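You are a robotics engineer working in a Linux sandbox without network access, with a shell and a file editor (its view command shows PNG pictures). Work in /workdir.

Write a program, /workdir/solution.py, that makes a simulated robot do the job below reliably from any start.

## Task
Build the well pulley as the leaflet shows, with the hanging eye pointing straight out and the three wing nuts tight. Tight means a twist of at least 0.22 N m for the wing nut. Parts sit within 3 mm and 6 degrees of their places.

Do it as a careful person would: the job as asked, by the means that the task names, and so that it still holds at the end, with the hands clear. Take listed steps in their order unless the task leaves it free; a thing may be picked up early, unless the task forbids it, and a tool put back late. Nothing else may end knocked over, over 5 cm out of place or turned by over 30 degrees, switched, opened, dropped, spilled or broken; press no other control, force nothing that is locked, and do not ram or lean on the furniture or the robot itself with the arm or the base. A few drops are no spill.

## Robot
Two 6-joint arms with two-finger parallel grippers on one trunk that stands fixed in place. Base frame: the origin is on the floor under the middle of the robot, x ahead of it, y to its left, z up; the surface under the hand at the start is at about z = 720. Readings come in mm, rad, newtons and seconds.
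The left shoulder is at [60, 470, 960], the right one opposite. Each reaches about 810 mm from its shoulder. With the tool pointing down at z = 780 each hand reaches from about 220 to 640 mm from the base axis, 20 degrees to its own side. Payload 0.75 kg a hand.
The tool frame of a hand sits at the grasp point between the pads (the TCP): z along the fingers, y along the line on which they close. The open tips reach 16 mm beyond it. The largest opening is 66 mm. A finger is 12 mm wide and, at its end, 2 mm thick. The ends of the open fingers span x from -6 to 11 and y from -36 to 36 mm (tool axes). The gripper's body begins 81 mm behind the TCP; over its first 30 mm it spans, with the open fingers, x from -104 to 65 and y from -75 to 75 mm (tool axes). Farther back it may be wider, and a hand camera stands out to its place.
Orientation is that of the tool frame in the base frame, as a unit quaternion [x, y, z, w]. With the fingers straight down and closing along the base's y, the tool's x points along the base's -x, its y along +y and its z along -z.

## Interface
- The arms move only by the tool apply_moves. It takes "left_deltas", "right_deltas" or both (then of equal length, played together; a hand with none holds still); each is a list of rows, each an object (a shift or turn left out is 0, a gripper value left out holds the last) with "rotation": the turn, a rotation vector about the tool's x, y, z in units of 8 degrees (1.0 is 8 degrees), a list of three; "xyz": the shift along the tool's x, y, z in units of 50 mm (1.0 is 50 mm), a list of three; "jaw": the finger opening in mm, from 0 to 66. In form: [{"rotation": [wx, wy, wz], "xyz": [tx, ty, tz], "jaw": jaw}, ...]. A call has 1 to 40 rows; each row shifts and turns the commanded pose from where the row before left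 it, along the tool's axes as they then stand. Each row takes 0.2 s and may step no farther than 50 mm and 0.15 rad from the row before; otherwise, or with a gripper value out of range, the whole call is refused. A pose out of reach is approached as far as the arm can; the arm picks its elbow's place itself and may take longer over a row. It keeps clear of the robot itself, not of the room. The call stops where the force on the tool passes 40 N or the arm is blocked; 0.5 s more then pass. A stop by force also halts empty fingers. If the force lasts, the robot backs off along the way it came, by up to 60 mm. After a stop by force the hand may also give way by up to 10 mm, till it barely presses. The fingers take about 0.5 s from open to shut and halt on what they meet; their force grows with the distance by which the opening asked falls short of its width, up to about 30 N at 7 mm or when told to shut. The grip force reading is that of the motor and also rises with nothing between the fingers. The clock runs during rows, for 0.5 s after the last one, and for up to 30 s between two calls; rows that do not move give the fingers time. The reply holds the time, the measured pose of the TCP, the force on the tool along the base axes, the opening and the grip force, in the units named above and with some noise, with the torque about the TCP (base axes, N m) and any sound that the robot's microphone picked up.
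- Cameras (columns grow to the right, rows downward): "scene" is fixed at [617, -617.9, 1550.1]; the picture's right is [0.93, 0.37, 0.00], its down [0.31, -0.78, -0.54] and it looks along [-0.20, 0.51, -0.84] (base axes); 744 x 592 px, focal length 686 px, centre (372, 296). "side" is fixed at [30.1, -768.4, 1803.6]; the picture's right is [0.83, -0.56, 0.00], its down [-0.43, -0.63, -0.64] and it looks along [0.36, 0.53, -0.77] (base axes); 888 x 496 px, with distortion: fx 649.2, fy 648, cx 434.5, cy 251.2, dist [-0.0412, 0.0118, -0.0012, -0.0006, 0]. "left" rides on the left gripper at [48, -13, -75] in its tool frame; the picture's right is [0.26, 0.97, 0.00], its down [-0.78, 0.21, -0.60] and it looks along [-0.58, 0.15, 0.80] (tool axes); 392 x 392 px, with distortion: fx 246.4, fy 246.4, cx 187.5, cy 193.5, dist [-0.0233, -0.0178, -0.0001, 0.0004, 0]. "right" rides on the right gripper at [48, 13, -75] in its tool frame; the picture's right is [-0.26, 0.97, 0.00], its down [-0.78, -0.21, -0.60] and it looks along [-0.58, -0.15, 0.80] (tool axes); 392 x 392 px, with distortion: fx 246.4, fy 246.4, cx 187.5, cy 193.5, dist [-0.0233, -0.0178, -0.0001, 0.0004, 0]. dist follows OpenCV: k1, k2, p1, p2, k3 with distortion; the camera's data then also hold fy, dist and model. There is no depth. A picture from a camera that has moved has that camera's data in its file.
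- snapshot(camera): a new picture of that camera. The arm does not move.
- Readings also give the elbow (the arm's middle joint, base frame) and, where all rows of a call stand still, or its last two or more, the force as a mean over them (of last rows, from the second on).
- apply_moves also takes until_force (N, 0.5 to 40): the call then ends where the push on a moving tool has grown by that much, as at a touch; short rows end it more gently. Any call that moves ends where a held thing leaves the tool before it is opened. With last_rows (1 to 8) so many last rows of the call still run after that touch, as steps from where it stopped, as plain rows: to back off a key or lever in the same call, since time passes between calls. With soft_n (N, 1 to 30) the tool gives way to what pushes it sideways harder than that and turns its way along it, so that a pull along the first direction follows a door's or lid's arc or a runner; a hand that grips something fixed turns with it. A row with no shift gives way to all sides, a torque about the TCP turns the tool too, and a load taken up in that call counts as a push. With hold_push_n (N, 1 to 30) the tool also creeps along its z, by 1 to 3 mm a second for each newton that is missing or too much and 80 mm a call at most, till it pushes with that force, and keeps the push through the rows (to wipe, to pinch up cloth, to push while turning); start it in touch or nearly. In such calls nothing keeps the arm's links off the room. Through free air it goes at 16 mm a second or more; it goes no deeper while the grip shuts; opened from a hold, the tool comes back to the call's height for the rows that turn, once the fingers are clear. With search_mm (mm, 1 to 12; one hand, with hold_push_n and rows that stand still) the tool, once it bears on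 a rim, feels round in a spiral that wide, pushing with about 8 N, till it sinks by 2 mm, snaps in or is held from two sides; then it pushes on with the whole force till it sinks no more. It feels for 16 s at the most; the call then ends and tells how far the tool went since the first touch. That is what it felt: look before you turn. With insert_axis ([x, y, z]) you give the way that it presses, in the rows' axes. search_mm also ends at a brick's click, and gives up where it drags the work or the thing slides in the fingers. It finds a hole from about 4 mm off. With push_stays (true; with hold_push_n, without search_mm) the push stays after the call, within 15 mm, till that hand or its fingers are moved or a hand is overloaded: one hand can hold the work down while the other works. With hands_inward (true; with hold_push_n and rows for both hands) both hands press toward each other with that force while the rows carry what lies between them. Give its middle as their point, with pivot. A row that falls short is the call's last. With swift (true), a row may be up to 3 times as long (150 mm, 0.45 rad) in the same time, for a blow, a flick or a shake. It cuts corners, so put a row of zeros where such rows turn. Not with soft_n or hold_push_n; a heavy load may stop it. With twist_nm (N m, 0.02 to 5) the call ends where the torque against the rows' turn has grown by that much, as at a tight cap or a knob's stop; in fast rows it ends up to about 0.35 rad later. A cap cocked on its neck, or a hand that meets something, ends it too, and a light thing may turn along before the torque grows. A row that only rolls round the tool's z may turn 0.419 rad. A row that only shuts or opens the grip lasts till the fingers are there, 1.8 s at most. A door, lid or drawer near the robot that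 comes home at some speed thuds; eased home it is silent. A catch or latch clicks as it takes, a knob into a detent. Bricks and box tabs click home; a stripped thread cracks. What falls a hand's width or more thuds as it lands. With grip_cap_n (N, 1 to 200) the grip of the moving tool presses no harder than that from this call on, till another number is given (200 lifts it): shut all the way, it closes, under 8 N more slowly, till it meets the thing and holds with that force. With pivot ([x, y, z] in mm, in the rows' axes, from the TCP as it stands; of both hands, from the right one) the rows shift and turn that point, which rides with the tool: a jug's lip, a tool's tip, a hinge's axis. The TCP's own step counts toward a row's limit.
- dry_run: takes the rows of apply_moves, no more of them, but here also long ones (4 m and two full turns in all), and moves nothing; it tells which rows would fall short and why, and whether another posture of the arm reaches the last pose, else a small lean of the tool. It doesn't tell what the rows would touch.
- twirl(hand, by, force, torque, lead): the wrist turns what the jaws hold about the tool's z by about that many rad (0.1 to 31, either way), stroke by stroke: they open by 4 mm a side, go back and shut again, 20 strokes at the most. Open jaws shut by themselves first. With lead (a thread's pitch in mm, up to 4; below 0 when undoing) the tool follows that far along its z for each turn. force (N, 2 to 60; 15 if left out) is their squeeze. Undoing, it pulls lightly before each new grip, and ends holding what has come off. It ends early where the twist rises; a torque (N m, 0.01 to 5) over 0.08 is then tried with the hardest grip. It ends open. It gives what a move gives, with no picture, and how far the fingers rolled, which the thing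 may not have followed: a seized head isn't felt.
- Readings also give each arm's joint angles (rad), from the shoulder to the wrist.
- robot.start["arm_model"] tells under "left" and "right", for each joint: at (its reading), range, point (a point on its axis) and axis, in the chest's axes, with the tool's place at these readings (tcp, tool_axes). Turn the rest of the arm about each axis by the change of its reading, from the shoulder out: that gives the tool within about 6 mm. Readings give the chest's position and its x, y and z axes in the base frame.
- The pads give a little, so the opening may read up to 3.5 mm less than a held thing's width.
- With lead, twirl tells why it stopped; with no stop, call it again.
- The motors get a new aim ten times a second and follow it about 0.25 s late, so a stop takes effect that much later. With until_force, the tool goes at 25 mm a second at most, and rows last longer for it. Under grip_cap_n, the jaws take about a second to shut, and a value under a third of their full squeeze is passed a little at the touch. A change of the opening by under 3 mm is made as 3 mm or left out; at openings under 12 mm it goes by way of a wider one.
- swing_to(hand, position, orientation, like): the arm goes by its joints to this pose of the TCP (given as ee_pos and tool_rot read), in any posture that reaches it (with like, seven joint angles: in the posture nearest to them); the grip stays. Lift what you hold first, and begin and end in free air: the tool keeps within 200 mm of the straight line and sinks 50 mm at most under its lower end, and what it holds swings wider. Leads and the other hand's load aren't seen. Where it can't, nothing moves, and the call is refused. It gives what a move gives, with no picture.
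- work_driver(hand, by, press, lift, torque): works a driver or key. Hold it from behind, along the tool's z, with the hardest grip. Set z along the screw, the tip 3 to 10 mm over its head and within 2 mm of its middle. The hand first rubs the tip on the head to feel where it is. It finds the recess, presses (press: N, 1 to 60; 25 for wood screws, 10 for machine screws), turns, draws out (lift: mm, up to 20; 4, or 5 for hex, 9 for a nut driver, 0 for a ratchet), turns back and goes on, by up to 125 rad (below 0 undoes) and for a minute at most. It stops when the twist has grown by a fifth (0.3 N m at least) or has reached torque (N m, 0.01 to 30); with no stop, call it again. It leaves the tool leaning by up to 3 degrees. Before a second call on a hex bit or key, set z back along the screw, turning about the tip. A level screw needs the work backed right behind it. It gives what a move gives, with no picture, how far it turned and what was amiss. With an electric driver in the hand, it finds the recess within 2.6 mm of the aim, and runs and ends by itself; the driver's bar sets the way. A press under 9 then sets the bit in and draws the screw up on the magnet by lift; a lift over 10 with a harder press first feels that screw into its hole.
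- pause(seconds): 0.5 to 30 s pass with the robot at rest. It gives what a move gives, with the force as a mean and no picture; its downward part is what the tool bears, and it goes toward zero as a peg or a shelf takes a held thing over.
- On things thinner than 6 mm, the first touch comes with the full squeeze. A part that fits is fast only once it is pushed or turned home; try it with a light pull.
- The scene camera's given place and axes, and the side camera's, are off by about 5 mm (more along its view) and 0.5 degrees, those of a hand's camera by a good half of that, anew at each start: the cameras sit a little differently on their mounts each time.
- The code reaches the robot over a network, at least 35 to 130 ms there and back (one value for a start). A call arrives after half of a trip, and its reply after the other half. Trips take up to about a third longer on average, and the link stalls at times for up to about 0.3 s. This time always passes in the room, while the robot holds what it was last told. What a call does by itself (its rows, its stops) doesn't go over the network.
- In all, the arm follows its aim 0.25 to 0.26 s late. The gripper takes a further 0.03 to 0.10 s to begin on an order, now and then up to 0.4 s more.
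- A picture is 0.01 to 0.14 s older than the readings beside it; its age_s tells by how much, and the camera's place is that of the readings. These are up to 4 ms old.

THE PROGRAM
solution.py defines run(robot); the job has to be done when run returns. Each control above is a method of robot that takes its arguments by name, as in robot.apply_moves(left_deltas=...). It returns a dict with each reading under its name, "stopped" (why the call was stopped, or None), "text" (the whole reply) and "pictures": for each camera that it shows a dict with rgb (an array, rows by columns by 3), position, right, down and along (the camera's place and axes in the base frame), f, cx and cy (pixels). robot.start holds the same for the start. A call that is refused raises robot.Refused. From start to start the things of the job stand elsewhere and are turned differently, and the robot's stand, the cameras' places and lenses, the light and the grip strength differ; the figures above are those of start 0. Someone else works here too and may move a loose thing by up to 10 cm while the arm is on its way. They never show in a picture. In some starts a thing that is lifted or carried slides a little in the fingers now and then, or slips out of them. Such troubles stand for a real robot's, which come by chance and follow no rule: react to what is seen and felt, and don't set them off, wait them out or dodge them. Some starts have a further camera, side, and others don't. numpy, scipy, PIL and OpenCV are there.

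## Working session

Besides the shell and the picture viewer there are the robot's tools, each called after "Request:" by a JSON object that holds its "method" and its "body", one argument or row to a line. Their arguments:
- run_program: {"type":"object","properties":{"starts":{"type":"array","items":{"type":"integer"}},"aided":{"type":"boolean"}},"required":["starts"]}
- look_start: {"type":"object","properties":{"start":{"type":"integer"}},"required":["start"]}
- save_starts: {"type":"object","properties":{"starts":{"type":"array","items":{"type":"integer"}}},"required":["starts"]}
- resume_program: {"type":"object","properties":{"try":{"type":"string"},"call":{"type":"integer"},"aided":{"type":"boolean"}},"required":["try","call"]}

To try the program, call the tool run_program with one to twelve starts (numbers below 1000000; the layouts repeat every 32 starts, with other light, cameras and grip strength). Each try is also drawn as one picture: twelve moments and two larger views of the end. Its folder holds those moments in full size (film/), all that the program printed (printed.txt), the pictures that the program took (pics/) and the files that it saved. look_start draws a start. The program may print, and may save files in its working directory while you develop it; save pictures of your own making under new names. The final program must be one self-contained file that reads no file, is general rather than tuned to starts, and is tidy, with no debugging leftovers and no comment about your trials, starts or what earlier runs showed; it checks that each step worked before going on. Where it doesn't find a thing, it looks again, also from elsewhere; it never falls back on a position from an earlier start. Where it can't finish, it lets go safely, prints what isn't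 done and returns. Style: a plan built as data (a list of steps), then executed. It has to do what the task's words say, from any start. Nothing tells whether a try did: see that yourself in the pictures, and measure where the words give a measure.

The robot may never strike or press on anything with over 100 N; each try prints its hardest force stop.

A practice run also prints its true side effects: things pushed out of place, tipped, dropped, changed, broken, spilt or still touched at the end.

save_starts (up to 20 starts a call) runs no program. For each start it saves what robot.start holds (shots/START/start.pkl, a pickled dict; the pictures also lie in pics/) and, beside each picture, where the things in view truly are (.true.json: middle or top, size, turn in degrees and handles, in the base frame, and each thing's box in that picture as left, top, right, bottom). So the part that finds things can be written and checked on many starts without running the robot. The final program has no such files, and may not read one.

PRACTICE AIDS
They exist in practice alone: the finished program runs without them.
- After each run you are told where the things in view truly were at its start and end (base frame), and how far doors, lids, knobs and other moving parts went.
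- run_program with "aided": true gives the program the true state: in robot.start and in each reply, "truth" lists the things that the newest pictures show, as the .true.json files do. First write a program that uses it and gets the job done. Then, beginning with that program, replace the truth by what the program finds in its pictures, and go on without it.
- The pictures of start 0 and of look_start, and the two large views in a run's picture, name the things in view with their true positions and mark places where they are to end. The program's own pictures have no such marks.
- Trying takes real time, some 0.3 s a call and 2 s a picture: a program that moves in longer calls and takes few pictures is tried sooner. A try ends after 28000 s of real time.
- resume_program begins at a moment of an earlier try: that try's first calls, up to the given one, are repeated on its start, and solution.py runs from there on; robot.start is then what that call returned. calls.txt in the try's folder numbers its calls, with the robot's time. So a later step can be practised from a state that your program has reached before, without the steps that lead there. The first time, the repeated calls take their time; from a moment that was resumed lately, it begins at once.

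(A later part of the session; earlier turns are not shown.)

Request:
{"method": "run_program", "body": {
  "starts": [96,97,101,103,105,106,121,124],
  "aided": true
}}

```text
start 96: the program ran to its end; ended at 3531 s after 1924 calls; force stops 0; side effects: none; picture: runs/024_start96/film.png
truly, at the start (base frame, mm): studded strap middle [557.0, -27.0, 753.0], turned -89.0 degrees; nylon washer middle [510.0, -290.0, 739.0], turned -90.0 degrees; nylon washer middle [510.0, -348.0, 739.0], turned -90.0 degrees; brass bush middle [422.0, -359.0, 742.0], turned -79.0 degrees; pulley wheel middle [525.0, 200.0, 742.0], turned -145.0 degrees; spacer sleeve middle [440.0, -259.0, 747.0], turned -121.0 degrees; hanging eye middle [580.0, -319.0, 745.0], turned -90.0 degrees; drilled strap middle [507.0, 348.0, 739.0], turned 2.0 degrees; wing nut middle [543.0, -230.0, 735.0], turned 98.0 degrees; wing nut middle [552.0, -397.0, 728.0], turned -124.0 degrees; wing nut middle [426.0, -315.0, 735.0], turned 144.0 degrees; small parts board middle [515.0, -290.0, 732.0], turned -90.0 degrees; rubber work mat middle [557.0, -27.0, 722.0], turned -89.0 degrees; wheel board middle [509.0, 278.0, 729.0], turned -88.0 degrees; leaflet middle [750.0, -10.0, 853.0], turned -90.0 degrees
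truly, at the end (base frame, mm): studded strap middle [573.0, -49.0, 753.0], turned -136.0 degrees; nylon washer middle [574.0, -49.0, 731.0], turned -87.0 degrees; nylon washer middle [573.0, -49.0, 762.0], turned -95.0 degrees; brass bush middle [573.0, -49.0, 746.0], turned -138.0 degrees; pulley wheel middle [573.0, -49.0, 746.0], turned 103.0 degrees; spacer sleeve middle [626.0, 2.0, 746.0], turned -100.0 degrees; hanging eye middle [502.0, -122.0, 747.0], turned -131.0 degrees; drilled strap middle [573.0, -49.0, 766.0], turned -135.0 degrees; wing nut middle [627.0, 3.0, 786.0], turned -57.0 degrees; wing nut middle [520.0, -101.0, 778.0], turned 9.0 degrees; wing nut middle [573.0, -49.0, 778.0], turned -161.0 degrees; small parts board middle [516.0, -290.0, 732.0], turned -90.0 degrees; wheel board middle [509.0, 278.0, 729.0], turned -88.0 degrees; blue t-shirt middle [564.0, -656.0, 765.0], its own corners (two of the hem, then the upper outer ends) [[663.0, -700.0, 722.0], [630.0, -681.0, 721.0], [660.0, -616.0, 750.0], [661.0, -631.0, 724.0]], the middle of its top edge [505.0, -634.0, 798.0], 12% lying open
calls 1924 cpu 541 ['1103:the pulley is not where it was seen', '1182:the right hand did not get there: row 1 (row 1: joint 2 at its end (1 ', '1219:the right hand cannot reach [545. -39. 826.]', '1254:the right hand cannot reach [546. -42. 826.]', '1290:the right hand cannot reach [546. -41. 826.]', '1530:the pulley is not where it was seen', '1537:the nut is not seen on its seat', '1609:the nut is nowhere to be seen', '1692:the nut is nowhere to be seen', '1777:the nut is nowhere to be seen', '1851:the nut is nowhere to be seen', '1923:the nut is nowhere to be seen'] {75.0: 0.44, 0: 0.42}

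start 97: the program ran to its end; ended at 2384 s after 1621 calls; force stops 0; side effects: none; picture: runs/024_start97/film.png
truly, at the start (base frame, mm): studded strap middle [439.0, -83.0, 753.0], turned -100.0 degrees; nylon washer middle [410.0, -340.0, 739.0], turned -90.0 degrees; nylon washer middle [410.0, -398.0, 739.0], turned -90.0 degrees; brass bush middle [295.0, -377.0, 728.0], turned 105.0 degrees; pulley wheel middle [421.0, 166.0, 742.0], turned -90.0 degrees; spacer sleeve middle [439.0, -283.0, 747.0], turned -172.0 degrees; hanging eye middle [518.0, -406.0, 736.0], turned 156.0 degrees; drilled strap middle [422.0, 281.0, 739.0], turned 0.0 degrees; wing nut middle [331.0, -275.0, 735.0], turned -73.0 degrees; wing nut middle [329.0, -451.0, 726.0], turned -20.0 degrees; wing nut middle [498.0, -331.0, 735.0], turned 159.0 degrees; rubber work mat middle [439.0, -83.0, 722.0], turned -100.0 degrees; wheel board middle [422.0, 211.0, 729.0], turned -90.0 degrees; small parts board middle [415.0, -340.0, 732.0], turned -90.0 degrees; leaflet middle [650.0, -60.0, 853.0], turned -90.0 degrees; blue t-shirt middle [464.0, -706.0, 765.0], its own corners (two of the hem, then the upper outer ends) [[563.0, -750.0, 722.0], [530.0, -731.0, 721.0], [560.0, -666.0, 750.0], [561.0, -681.0, 724.0]], the middle of its top edge [405.0, -684.0, 798.0], 12% lying open
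truly, at the end (base frame, mm): studded strap middle [433.0, -68.0, 753.0], turned -114.0 degrees; nylon washer middle [433.0, -68.0, 731.0], turned -172.0 degrees; nylon washer middle [432.0, -69.0, 762.0], turned 12.0 degrees; brass bush middle [432.0, -69.0, 746.0], turned 114.0 degrees; pulley wheel middle [433.0, -69.0, 746.0], turned -69.0 degrees; spacer sleeve middle [462.0, 0.0, 747.0], turned -100.0 degrees; hanging eye middle [391.0, -161.0, 747.0], turned -115.0 degrees; drilled strap middle [433.0, -68.0, 766.0], turned 67.0 degrees; wing nut middle [433.0, -68.0, 778.0], turned -43.0 degrees; wing nut middle [462.0, 0.0, 778.0], turned 16.0 degrees; wing nut middle [403.0, -136.0, 778.0], turned 176.0 degrees; small parts board middle [416.0, -340.0, 732.0], turned -90.0 degrees; wheel board middle [421.0, 212.0, 729.0], turned -91.0 degrees; low wooden stool middle [613.0, 550.0, 790.0], turned -93.0 degrees; blue t-shirt middle [464.0, -706.0, 765.0], its own corners (two of the hem, then the upper outer ends) [[563.0, -750.0, 722.0], [530.0, -731.0, 721.0], [560.0, -666.0, 750.0], [561.0, -681.0, 724.0]], the middle of its top edge [405.0, -684.0, 798.0], 12% lying open
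calls 1621 cpu 143 ['1100:the right hand finds no free way', '1342:the right hand finds no free way', '1351:the right hand finds no free way'] {75.0: 0.45, 0: 0.38, -75.0: 0.46}

start 101: the program ran to its end; ended at 2587 s after 1377 calls; force stops 1, the hardest at 40 N; side effects: none; picture: runs/024_start101/film.png
truly, at the start (base frame, mm): studded strap middle [515.0, -25.0, 753.0], turned -90.0 degrees; nylon washer middle [453.0, -287.0, 739.0], turned -85.0 degrees; nylon washer middle [459.0, -345.0, 739.0], turned -85.0 degrees; brass bush middle [425.0, -245.0, 742.0], turned -108.0 degrees; pulley wheel middle [472.0, 234.0, 742.0], turned -88.0 degrees; spacer sleeve middle [476.0, -202.0, 747.0], turned 20.0 degrees; hanging eye middle [526.0, -310.0, 745.0], turned -85.0 degrees; drilled strap middle [468.0, 349.0, 739.0], turned 2.0 degrees; wing nut middle [399.0, -197.0, 730.0], turned -172.0 degrees; wing nut middle [387.0, -294.0, 739.0], turned -85.0 degrees; wing nut middle [392.0, -351.0, 739.0], turned -85.0 degrees; rubber work mat middle [515.0, -25.0, 722.0], turned -90.0 degrees; small parts board middle [458.0, -287.0, 732.0], turned -85.0 degrees; leaflet middle [700.0, -10.0, 853.0], turned -90.0 degrees; wheel board middle [470.0, 279.0, 729.0], turned -88.0 degrees
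truly, at the end (base frame, mm): studded strap middle [396.0, -129.0, 751.0], turned 17.0 degrees; nylon washer middle [395.0, -130.0, 760.0], turned 50.0 degrees; nylon washer middle [397.0, -129.0, 729.0], turned 48.0 degrees; brass bush middle [396.0, -130.0, 745.0], turned 102.0 degrees; pulley wheel middle [396.0, -130.0, 744.0], turned -30.0 degrees; spacer sleeve middle [325.0, -151.0, 742.0], turned 176.0 degrees; hanging eye middle [492.0, -95.0, 748.0], turned 27.0 degrees; drilled strap middle [396.0, -128.0, 767.0], turned -163.0 degrees; wing nut middle [307.0, -123.0, 726.0], turned -102.0 degrees; wing nut middle [270.0, -410.0, 739.0], turned -55.0 degrees; wing nut middle [466.0, -108.0, 781.0], turned 6.0 degrees; small parts board middle [329.0, -370.0, 732.0], turned -55.0 degrees; wheel board middle [469.0, 280.0, 729.0], turned -88.0 degrees; blue t-shirt middle [514.0, -656.0, 765.0], its own corners (two of the hem, then the upper outer ends) [[613.0, -700.0, 722.0], [580.0, -681.0, 721.0], [610.0, -616.0, 750.0], [611.0, -631.0, 724.0]], the middle of its top edge [455.0, -634.0, 798.0], 12% lying open
calls 1377 cpu 291 ['145:the nut is nowhere to be seen', '286:the left hand did not get there: stopped in row 4 (left hand): the for', '544:the left hand did not get there: stopped in row 7 (left hand): the hel', '1137:the pulley is not where it was seen', '1222:the pulley is not where it was seen', '1250:the pulley is not where it was seen', '1286:the pulley is not where it was seen', '1327:the pulley is not where it was seen', '1340:the right hand cannot reach [ 523. -188.  835.]', '1375:the pulley is not where it was seen', 'Not done: tighten a wing nut over the eye; tighten a wing nu'] {}

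start 103: the program ran to its end; ended at 950 s after 532 calls; force stops 0; side effects: none; picture: runs/024_start103/film.png
truly, at the start (base frame, mm): studded strap middle [533.0, -90.0, 753.0], turned -88.0 degrees; nylon washer middle [510.0, -340.0, 739.0], turned -90.0 degrees; nylon washer middle [510.0, -398.0, 739.0], turned -90.0 degrees; brass bush middle [496.0, -296.0, 742.0], turned -37.0 degrees; pulley wheel middle [523.0, 184.0, 742.0], turned 82.0 degrees; spacer sleeve middle [549.0, -270.0, 747.0], turned -38.0 degrees; hanging eye middle [605.0, -401.0, 736.0], turned 152.0 degrees; drilled strap middle [506.0, 292.0, 739.0], turned -4.0 degrees; wing nut middle [622.0, -290.0, 733.0], turned 12.0 degrees; wing nut middle [443.0, -340.0, 739.0], turned -90.0 degrees; wing nut middle [443.0, -398.0, 739.0], turned -90.0 degrees; rubber work mat middle [533.0, -90.0, 722.0], turned -88.0 degrees; small parts board middle [515.0, -340.0, 732.0], turned -90.0 degrees; wheel board middle [501.0, 222.0, 729.0], turned -94.0 degrees; leaflet middle [750.0, -60.0, 853.0], turned -90.0 degrees
truly, at the end (base frame, mm): studded strap middle [483.0, -127.0, 753.0], turned -88.0 degrees; nylon washer middle [483.0, -127.0, 731.0], turned 37.0 degrees; nylon washer middle [483.0, -126.0, 762.0], turned 47.0 degrees; brass bush middle [483.0, -127.0, 746.0], turned -29.0 degrees; pulley wheel middle [484.0, -126.0, 746.0], turned 62.0 degrees; spacer sleeve middle [480.0, -53.0, 747.0], turned -55.0 degrees; hanging eye middle [487.0, -229.0, 746.0], turned -88.0 degrees; drilled strap middle [506.0, 292.0, 739.0], turned -4.0 degrees; wing nut middle [621.0, -291.0, 733.0], turned 12.0 degrees; wing nut middle [441.0, -339.0,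 739.0], turned -90.0 degrees; wing nut middle [441.0, -397.0, 739.0], turned -90.0 degrees; small parts board middle [513.0, -340.0, 732.0], turned -90.0 degrees; wheel board middle [501.0, 222.0, 729.0], turned -94.0 degrees
calls 532 cpu 71 ['471:no grip takes the drilled strap to its stud', '481:no grip takes the drilled strap to its stud', '491:no grip takes the drilled strap to its stud', '501:no grip takes the drilled strap to its stud', '511:no grip takes the drilled strap to its stud', '521:no grip takes the drilled strap to its stud', '531:no grip takes the drilled strap to its stud', 'Not done: put the drilled strap on the studs; point the eye '] {}

start 105: the program ran to its end; ended at 2083 s after 1434 calls; force stops 0; side effects: none; picture: runs/024_start105/film.png
truly, at the start (base frame, mm): studded strap middle [515.0, 25.0, 753.0], turned -90.0 degrees; nylon washer middle [460.0, -240.0, 739.0], turned -90.0 degrees; nylon washer middle [460.0, -298.0, 739.0], turned -90.0 degrees; brass bush middle [375.0, -186.0, 742.0], turned -34.0 degrees; pulley wheel middle [462.0, 273.0, 742.0], turned -94.0 degrees; spacer sleeve middle [499.0, -141.0, 738.0], turned 59.0 degrees; hanging eye middle [530.0, -269.0, 745.0], turned -90.0 degrees; drilled strap middle [471.0, 387.0, 739.0], turned -4.0 degrees; wing nut middle [583.0, -179.0, 726.0], turned 85.0 degrees; wing nut middle [393.0, -240.0, 739.0], turned -90.0 degrees; wing nut middle [393.0, -298.0, 739.0], turned -90.0 degrees; small parts board middle [465.0, -240.0, 732.0], turned -90.0 degrees; rubber work mat middle [515.0, 25.0, 722.0], turned -90.0 degrees
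truly, at the end (base frame, mm): studded strap middle [465.0, 51.0, 753.0], turned -104.0 degrees; nylon washer middle [465.0, 50.0, 731.0], turned -44.0 degrees; nylon washer middle [465.0, 51.0, 762.0], turned -44.0 degrees; brass bush middle [465.0, 51.0, 746.0], turned -75.0 degrees; pulley wheel middle [465.0, 50.0, 746.0], turned 134.0 degrees; spacer sleeve middle [483.0, 123.0, 747.0], turned 115.0 degrees; hanging eye middle [440.0, -48.0, 747.0], turned -103.0 degrees; drilled strap middle [465.0, 51.0, 766.0], turned -104.0 degrees; wing nut middle [483.0, 122.0, 778.0], turned -175.0 degrees; wing nut middle [446.0, -21.0, 778.0], turned -95.0 degrees; wing nut middle [465.0, 51.0, 778.0], turned 33.0 degrees; wheel board middle [466.0, 318.0, 729.0], turned -94.0 degrees; small parts board middle [464.0, -241.0, 732.0], turned -90.0 degrees; blue t-shirt middle [514.0, -606.0, 765.0], its own corners (two of the hem, then the upper outer ends) [[613.0, -650.0, 722.0], [580.0, -631.0, 721.0], [610.0, -566.0, 750.0], [611.0, -581.0, 724.0]], the middle of its top edge [455.0, -584.0, 798.0], 12% lying open
calls 1434 cpu 98 ['243:the right hand did not get there: stopped in row 6 (right hand): the h', '1359:the nut took only 0.23 N m'] {75.0: 0.45, 0: 0.47, -75.0: 0.45}

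start 106: the program ran to its end; ended at 1434 s after 843 calls; force stops 0; side effects: none; picture: runs/024_start106/film.png
truly, at the start (base frame, mm): studded strap middle [465.0, -75.0, 753.0], turned -90.0 degrees; nylon washer middle [403.0, -340.0, 739.0], turned -93.0 degrees; nylon washer middle [399.0, -398.0, 739.0], turned -93.0 degrees; brass bush middle [505.0, -264.0, 742.0], turned 178.0 degrees; pulley wheel middle [421.0, 189.0, 742.0], turned -95.0 degrees; spacer sleeve middle [467.0, -257.0, 747.0], turned -95.0 degrees; hanging eye middle [502.0, -417.0, 736.0], turned -142.0 degrees; drilled strap middle [430.0, 304.0, 739.0], turned -5.0 degrees; wing nut middle [352.0, -239.0, 728.0], turned 85.0 degrees; wing nut middle [336.0, -336.0, 739.0], turned -93.0 degrees; wing nut middle [426.0, -441.0, 726.0], turned 177.0 degrees; rubber work mat middle [465.0, -75.0, 722.0], turned -90.0 degrees; small parts board middle [408.0, -340.0, 732.0], turned -93.0 degrees; wheel board middle [424.0, 234.0, 729.0], turned -95.0 degrees; leaflet middle [650.0, -60.0, 853.0], turned -90.0 degrees
truly, at the end (base frame, mm): studded strap middle [410.0, -57.0, 753.0], turned -94.0 degrees; nylon washer middle [410.0, -57.0, 731.0], turned -77.0 degrees; nylon washer middle [410.0, -57.0, 762.0], turned -121.0 degrees; pulley wheel middle [410.0, -57.0, 746.0], turned -80.0 degrees; hanging eye middle [403.0, -159.0, 747.0], turned -93.0 degrees; drilled strap middle [410.0, -58.0, 766.0], turned 86.0 degrees; wing nut middle [410.0, -57.0, 778.0], turned -23.0 degrees; wing nut middle [405.0, -131.0, 778.0], turned 14.0 degrees; wing nut middle [426.0, -441.0, 726.0], turned 177.0 degrees; small parts board middle [408.0, -340.0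, 732.0], turned -93.0 degrees; wheel board middle [423.0, 235.0, 729.0], turned -95.0 degrees; low wooden stool middle [613.0, 550.0, 790.0], turned -93.0 degrees; blue t-shirt middle [464.0, -706.0, 765.0], its own corners (two of the hem, then the upper outer ends) [[563.0, -750.0, 722.0], [530.0, -731.0, 721.0], [560.0, -666.0, 750.0], [561.0, -681.0, 724.0]], the middle of its top edge [405.0, -684.0, 798.0], 12% lying open
calls 843 cpu 111 ['787:no grip takes the nut to its stud', '796:no grip takes the nut to its stud', '805:no grip takes the nut to its stud', '814:no grip takes the nut to its stud', '823:no grip takes the nut to its stud', '832:no grip takes the nut to its stud', '841:no grip takes the nut to its stud', 'Not done: tighten a wing nut over the sleeve; check the pull'] {75.0: 0.44, 0: 0.39}

start 121: the program ran to its end; ended at 1731 s after 1064 calls; force stops 0; side effects: none; picture: runs/024_start121/film.png
truly, at the start (base frame, mm): studded strap middle [565.0, 25.0, 753.0], turned -90.0 degrees; nylon washer middle [510.0, -240.0, 739.0], turned -90.0 degrees; nylon washer middle [510.0, -298.0, 739.0], turned -90.0 degrees; brass bush middle [549.0, -191.0, 742.0], turned 146.0 degrees; pulley wheel middle [521.0, 292.0, 742.0], turned -81.0 degrees; spacer sleeve middle [390.0, -215.0, 728.0], turned 77.0 degrees; hanging eye middle [580.0, -269.0, 745.0], turned -90.0 degrees; drilled strap middle [503.0, 405.0, 739.0], turned 9.0 degrees; wing nut middle [443.0, -182.0, 739.0], turned -90.0 degrees; wing nut middle [443.0, -240.0, 739.0], turned -90.0 degrees; wing nut middle [449.0, -286.0, 735.0], turned -2.0 degrees; rubber work mat middle [565.0, 25.0, 722.0], turned -90.0 degrees; small parts board middle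 [515.0, -240.0, 732.0], turned -90.0 degrees; wheel board middle [514.0, 336.0, 729.0], turned -81.0 degrees; leaflet middle [750.0, 40.0, 853.0], turned -90.0 degrees
truly, at the end (base frame, mm): studded strap middle [484.0, -99.0, 753.0], turned 71.0 degrees; nylon washer middle [483.0, -99.0, 762.0], turned 138.0 degrees; nylon washer middle [484.0, -99.0, 731.0], turned 160.0 degrees; brass bush middle [484.0, -99.0, 746.0], turned -103.0 degrees; pulley wheel middle [483.0, -99.0, 746.0], turned 119.0 degrees; spacer sleeve middle [460.0, -169.0, 746.0], turned 70.0 degrees; hanging eye middle [514.0, -1.0, 746.0], turned 76.0 degrees; drilled strap middle [484.0, -98.0, 768.0], turned -109.0 degrees; wing nut middle [507.0, -29.0, 780.0], turned -2.0 degrees; wing nut middle [427.0, -275.0, 739.0], turned -99.0 degrees; wing nut middle [427.0, -320.0, 735.0], turned -11.0 degrees; wheel board middle [514.0, 336.0, 729.0], turned -81.0 degrees; small parts board middle [498.0, -286.0, 732.0], turned -99.0 degrees; blue t-shirt middle [563.0, -606.0, 765.0], its own corners (two of the hem, then the upper outer ends) [[663.0, -650.0, 722.0], [630.0, -631.0, 721.0], [660.0, -566.0, 750.0], [660.0, -581.0, 724.0]], the middle of its top edge [505.0, -584.0, 798.0], 12% lying open
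calls 1064 cpu 101 ['828:the pulley is not where it was seen', '865:the pulley is not where it was seen', '908:the pulley is not where it was seen', '951:the pulley is not where it was seen', '983:the pulley is not where it was seen', '1026:the pulley is not where it was seen', '1061:the pulley is not where it was seen', 'Not done: tighten a wing nut over the eye; tighten a wing nu'] {}

start 124: the program ran to its end; ended at 1865 s after 1152 calls; force stops 0; side effects: none; picture: runs/024_start124/film.png
truly, at the start (base frame, mm): studded strap middle [493.0, 11.0, 753.0], turned -85.0 degrees; nylon washer middle [460.0, -240.0, 739.0], turned -90.0 degrees; nylon washer middle [460.0, -298.0, 739.0], turned -90.0 degrees; brass bush middle [363.0, -251.0, 742.0], turned 4.0 degrees; pulley wheel middle [466.0, 264.0, 742.0], turned 55.0 degrees; spacer sleeve middle [531.0, -211.0, 747.0], turned 55.0 degrees; hanging eye middle [577.0, -297.0, 736.0], turned -161.0 degrees; drilled strap middle [470.0, 399.0, 739.0], turned -4.0 degrees; wing nut middle [587.0, -194.0, 726.0], turned 82.0 degrees; wing nut middle [393.0, -240.0, 739.0], turned -90.0 degrees; wing nut middle [375.0, -319.0, 735.0], turned -125.0 degrees; small parts board middle [465.0, -240.0, 732.0], turned -90.0 degrees; rubber work mat middle [493.0, 11.0, 722.0], turned -85.0 degrees; wheel board middle [465.0, 329.0, 729.0], turned -94.0 degrees; leaflet middle [700.0, 40.0, 853.0], turned -90.0 degrees; blue t-shirt middle [513.0, -606.0, 765.0], its own corners (two of the hem, then the upper outer ends) [[613.0, -650.0, 722.0], [580.0, -631.0, 721.0], [610.0, -566.0, 750.0], [610.0, -581.0, 724.0]], the middle of its top edge [455.0, -584.0, 798.0], 12% lying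 open
truly, at the end (base frame, mm): studded strap middle [448.0, -21.0, 753.0], turned -107.0 degrees; nylon washer middle [448.0, -22.0, 762.0], turned -84.0 degrees; nylon washer middle [448.0, -22.0, 731.0], turned -115.0 degrees; pulley wheel middle [448.0, -22.0, 746.0], turned 72.0 degrees; spacer sleeve middle [468.0, 49.0, 747.0], turned 131.0 degrees; hanging eye middle [418.0, -119.0, 747.0], turned -107.0 degrees; drilled strap middle [448.0, -21.0, 766.0], turned 74.0 degrees; wing nut middle [448.0, -21.0, 778.0], turned 134.0 degrees; wing nut middle [426.0, -92.0, 778.0], turned -9.0 degrees; wing nut middle [469.0, 49.0, 778.0], turned -178.0 degrees; wheel board middle [465.0, 329.0, 729.0], turned -95.0 degrees; small parts board middle [465.0, -240.0, 732.0], turned -90.0 degrees; blue t-shirt middle [513.0, -606.0, 765.0], its own corners (two of the hem, then the upper outer ends) [[613.0, -650.0, 722.0], [580.0, -631.0, 721.0], [610.0, -566.0, 750.0], [610.0, -581.0, 724.0]], the middle of its top edge [455.0, -584.0, 798.0], 12% lying open
calls 1152 cpu 95 ['1082:the nut took only 0.23 N m'] {75.0: 0.45, 0: 0.46, -75.0: 0.52}
```

```bash
cd /workdir; f(){ grep -v "lowered left -\?0\.[0-6]" runs/024_start$1/log.txt | cut -c1-190; }; f 121 | sed -n '/Done: put the eye on/,$p' | head -64
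```

```text
[648|109] Done: put the eye on the other end stud. t903 cpu58
[654|111]  inspect drilled strap [504 405 739] y9 t1 s0.91 TRUE[503 405 739] y9 t0
[654|111]  plan 2 0.0s left cost 0.73 w44 tilt 18 rise 0.0
[670|115]  took w43.9 drilled strap [502 405 776] y-171 t0 s0.93 TRUE[501 406 778] y9 t1
[681|117]   lowered left -1.4 F-1 [-1.2 -1.1 47.6] y-0 t0.5 s0.96
[687|118]   lowered left 2.1 F6 [-0.1  0.7 41.1] y-0 t0.7 s0.97
[687|118]  let go drilled strap [509  32 768] y-92 t1 s0.97 TRUE[509  30 768] y88 t0 F6 handtilt 18
[690|119]  measure True [ 0.1  0.7 39.2] y-0 t0.4 s0.97 TRUE[509  30 768] y88 t0
[690|119] Done: put the drilled strap on the studs. t968 cpu59
[696|121]  measure False [-0.3  0.1  3.9] y-2 t0.3 s0.57 TRUE[505 -71 746] y-91 t2
[722|126]  measure False [-0.1  0.1  3.7] y0 t0.1 s0.50 TRUE[506 -71 746] y-90 t2
[722|126] Done: point the eye straight out. t1030 cpu61
[726|128]  inspect nut [ 440 -183  739] y90 t0 s0.84 TRUE[ 440 -183  739] y-90 t0
[726|128]  plan 24 0.1s right cost 0.31 w39 tilt 12 rise 0.0
[743|132]  took w39.0 nut [ 440 -186  782] y-91 t0 s0.91 TRUE[ 441 -186  782] y-90 t0
[757|134]   lowered left 2.1 F7 [-0.8  1.1 51.1] y45 t0.4 s0.88
[758|135]  let go nut [507 -43 786] y-47 t0 s0.82 TRUE[508 -43 786] y-46 t0 F7 handtilt 12
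[761|136]  measure True [-0.6  0.  51.2] y48 t0.1 s0.66 TRUE[508 -43 786] y-46 t0
[781|140]   nut [-0.7 -0.1 50.9] y-107 t0.1 s0.82 TRUE[508 -43 785] y162 t0 q5 1.95 T0.00 w23.2  base y-91
[787|141]   nut [-0.7 -0.1 50.3] y74 t0.2 s0.80 TRUE[508 -43 784] y-18 t0 q5 1.94 T0.07 w23.2  base y-91
[792|142]   nut [-0.7 -0.1 49.7] y-103 t0.1 s0.78 TRUE[508 -43 784] y165 t0 q5 1.94 T0.04 w23.4  base y-91
[797|143]   nut [-0.7 -0.1 49.1] y74 t0.2 s0.79 TRUE[508 -43 783] y-17 t0 q5 1.94 T0.05 w23.0  base y-91
[800|144]   nut [-0.7 -0.1 48.5] y-106 t0.1 s0.79 TRUE[507 -43 783] y163 t0 q5 1.94 T0.05 w23.4  base y-91
[805|145]   nut [-0.7 -0.1 47.9] y76 t0.1 s0.74 TRUE[507 -43 782] y-15 t0 q5 1.94 T0.05 w24.5  base y-91
[810|146]   nut [-0.8 -0.1 47.3] y-107 t0.1 s0.79 TRUE[507 -43 781] y161 t0 q5 1.94 T0.04 w23.0  base y-91
[816|147]   nut [-0.8 -0.1 46.7] y75 t0.2 s0.74 TRUE[507 -43 781] y-17 t0 q5 1.94 T0.04 w23.2  base y-91
[820|147]   roll 23 q5 1.30 T-0.02 w20.5 stopped in row 10 (right hand): the torque grew by the amount asked; the commanded pose is now the measured one
[822|148]   nut [-0.8 -0.1 46.3] y-70 t0.2 s0.62 TRUE[507 -43 780] y-162 t0 q5 1.30 T-0.02 w20.5 s base y-92
[826|148]   roll 23 q5 1.55 T-0.06 w22.4 stopped in row 5 (right hand): the torque grew by the amount asked; the commanded pose is now the measured one
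[828|149]   refit studded strap s0.30
[828|149]   nut [-0.8 -0.1 46.2] y-92 t0.1 s0.79 TRUE[503 -37 780] y175 t0 q5 1.55 T-0.06 w22.4 s base y-94
[828|149] TROUBLE  the pulley is not where it was seen t1186 cpu66
[828|149]  recover
[839|153]  measure False [-0.3 -0.3 46.1] y-71 t0.1 s0.74 TRUE[503 -37 780] y175 t0
[857|156]   roll 23 q5 -1.21 T-0.04 w21.5 stopped in row 6 (right hand): the torque grew by the amount asked; the commanded pose is now the measured one
[859|157]   nut [-0.5 -0.3 46.1] y-89 t0.2 s0.43 TRUE[498 -33 780] y152 t0 q5 -1.21 T-0.04 w21.5  base y-135
[863|157]   roll 23 q5 -0.82 T0.01 w21.9 stopped in row 6 (right hand): the torque grew by the amount asked; the commanded pose is now the measured one
[865|158]   refit studded strap s0.23
[865|158]   nut [-0.5 -0.3 46.1] y-99 t0.2 s0.75 TRUE[496 -30 780] y124 t0 q5 -0.82 T0.01 w21.9 s base y-137
[865|158] TROUBLE  the pulley is not where it was seen t1260 cpu71
[865|158]  recover
[872|160]   refit studded strap s0.40
[872|160]  look_over
[892|167]  measure False [-0.2 -0.2 45.9] y-73 t0.0 s0.81 TRUE[496 -30 780] y124 t0
[906|170]   roll 23 q5 -0.34 T-0.00 w22.8 stopped in row 6 (right hand): the torque grew by the amount asked; the commanded pose is now the measured one
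[908|171]   refit studded strap s0.22
[908|171]   nut [-0.4 -0.4 45.6] y-97 t0.2 s0.78 TRUE[494 -28 780] y98 t0 q5 -0.34 T-0.00 w22.8  base y-165
[908|171] TROUBLE  the pulley is not where it was seen t1373 cpu77
[908|171]  recover
[915|173]  look_over
[932|179]  measure False [-0.1 -0.5 45.6] y-73 t0.0 s0.72 TRUE[494 -28 780] y98 t0
[949|182]   roll 23 q5 0.08 T0.02 w22.8 stopped in row 6 (right hand): the torque grew by the amount asked; the commanded pose is now the measured one
[951|183]   refit studded strap s0.26
[951|183]   nut [-0.3 -0.7 45.5] y-95 t0.1 s0.81 TRUE[497 -29 780] y76 t0 q5 0.08 T0.02 w22.8 st base y171
[951|183] TROUBLE  the pulley is not where it was seen t1486 cpu83
[951|183]  recover
[956|185]   refit studded strap s0.38
[956|185]  look_over
[968|191]  measure False [-0.4 -0.6 45.9] y-72 t0.0 s0.79 TRUE[497 -29 780] y76 t0
[981|194]   roll 23 q5 0.56 T-0.02 w22.8 stopped in row 6 (right hand): the torque grew by the amount asked; the commanded pose is now the measured one
[983|195]   refit studded strap s0.28
[983|195]   nut [-0.6 -0.8 45.8] y-94 t0.2 s0.82 TRUE[502 -28 780] y53 t0 q5 0.56 T-0.02 w22.8 s base y147
[983|195] TROUBLE  the pulley is not where it was seen t1550 cpu88
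[983|195]  recover
```

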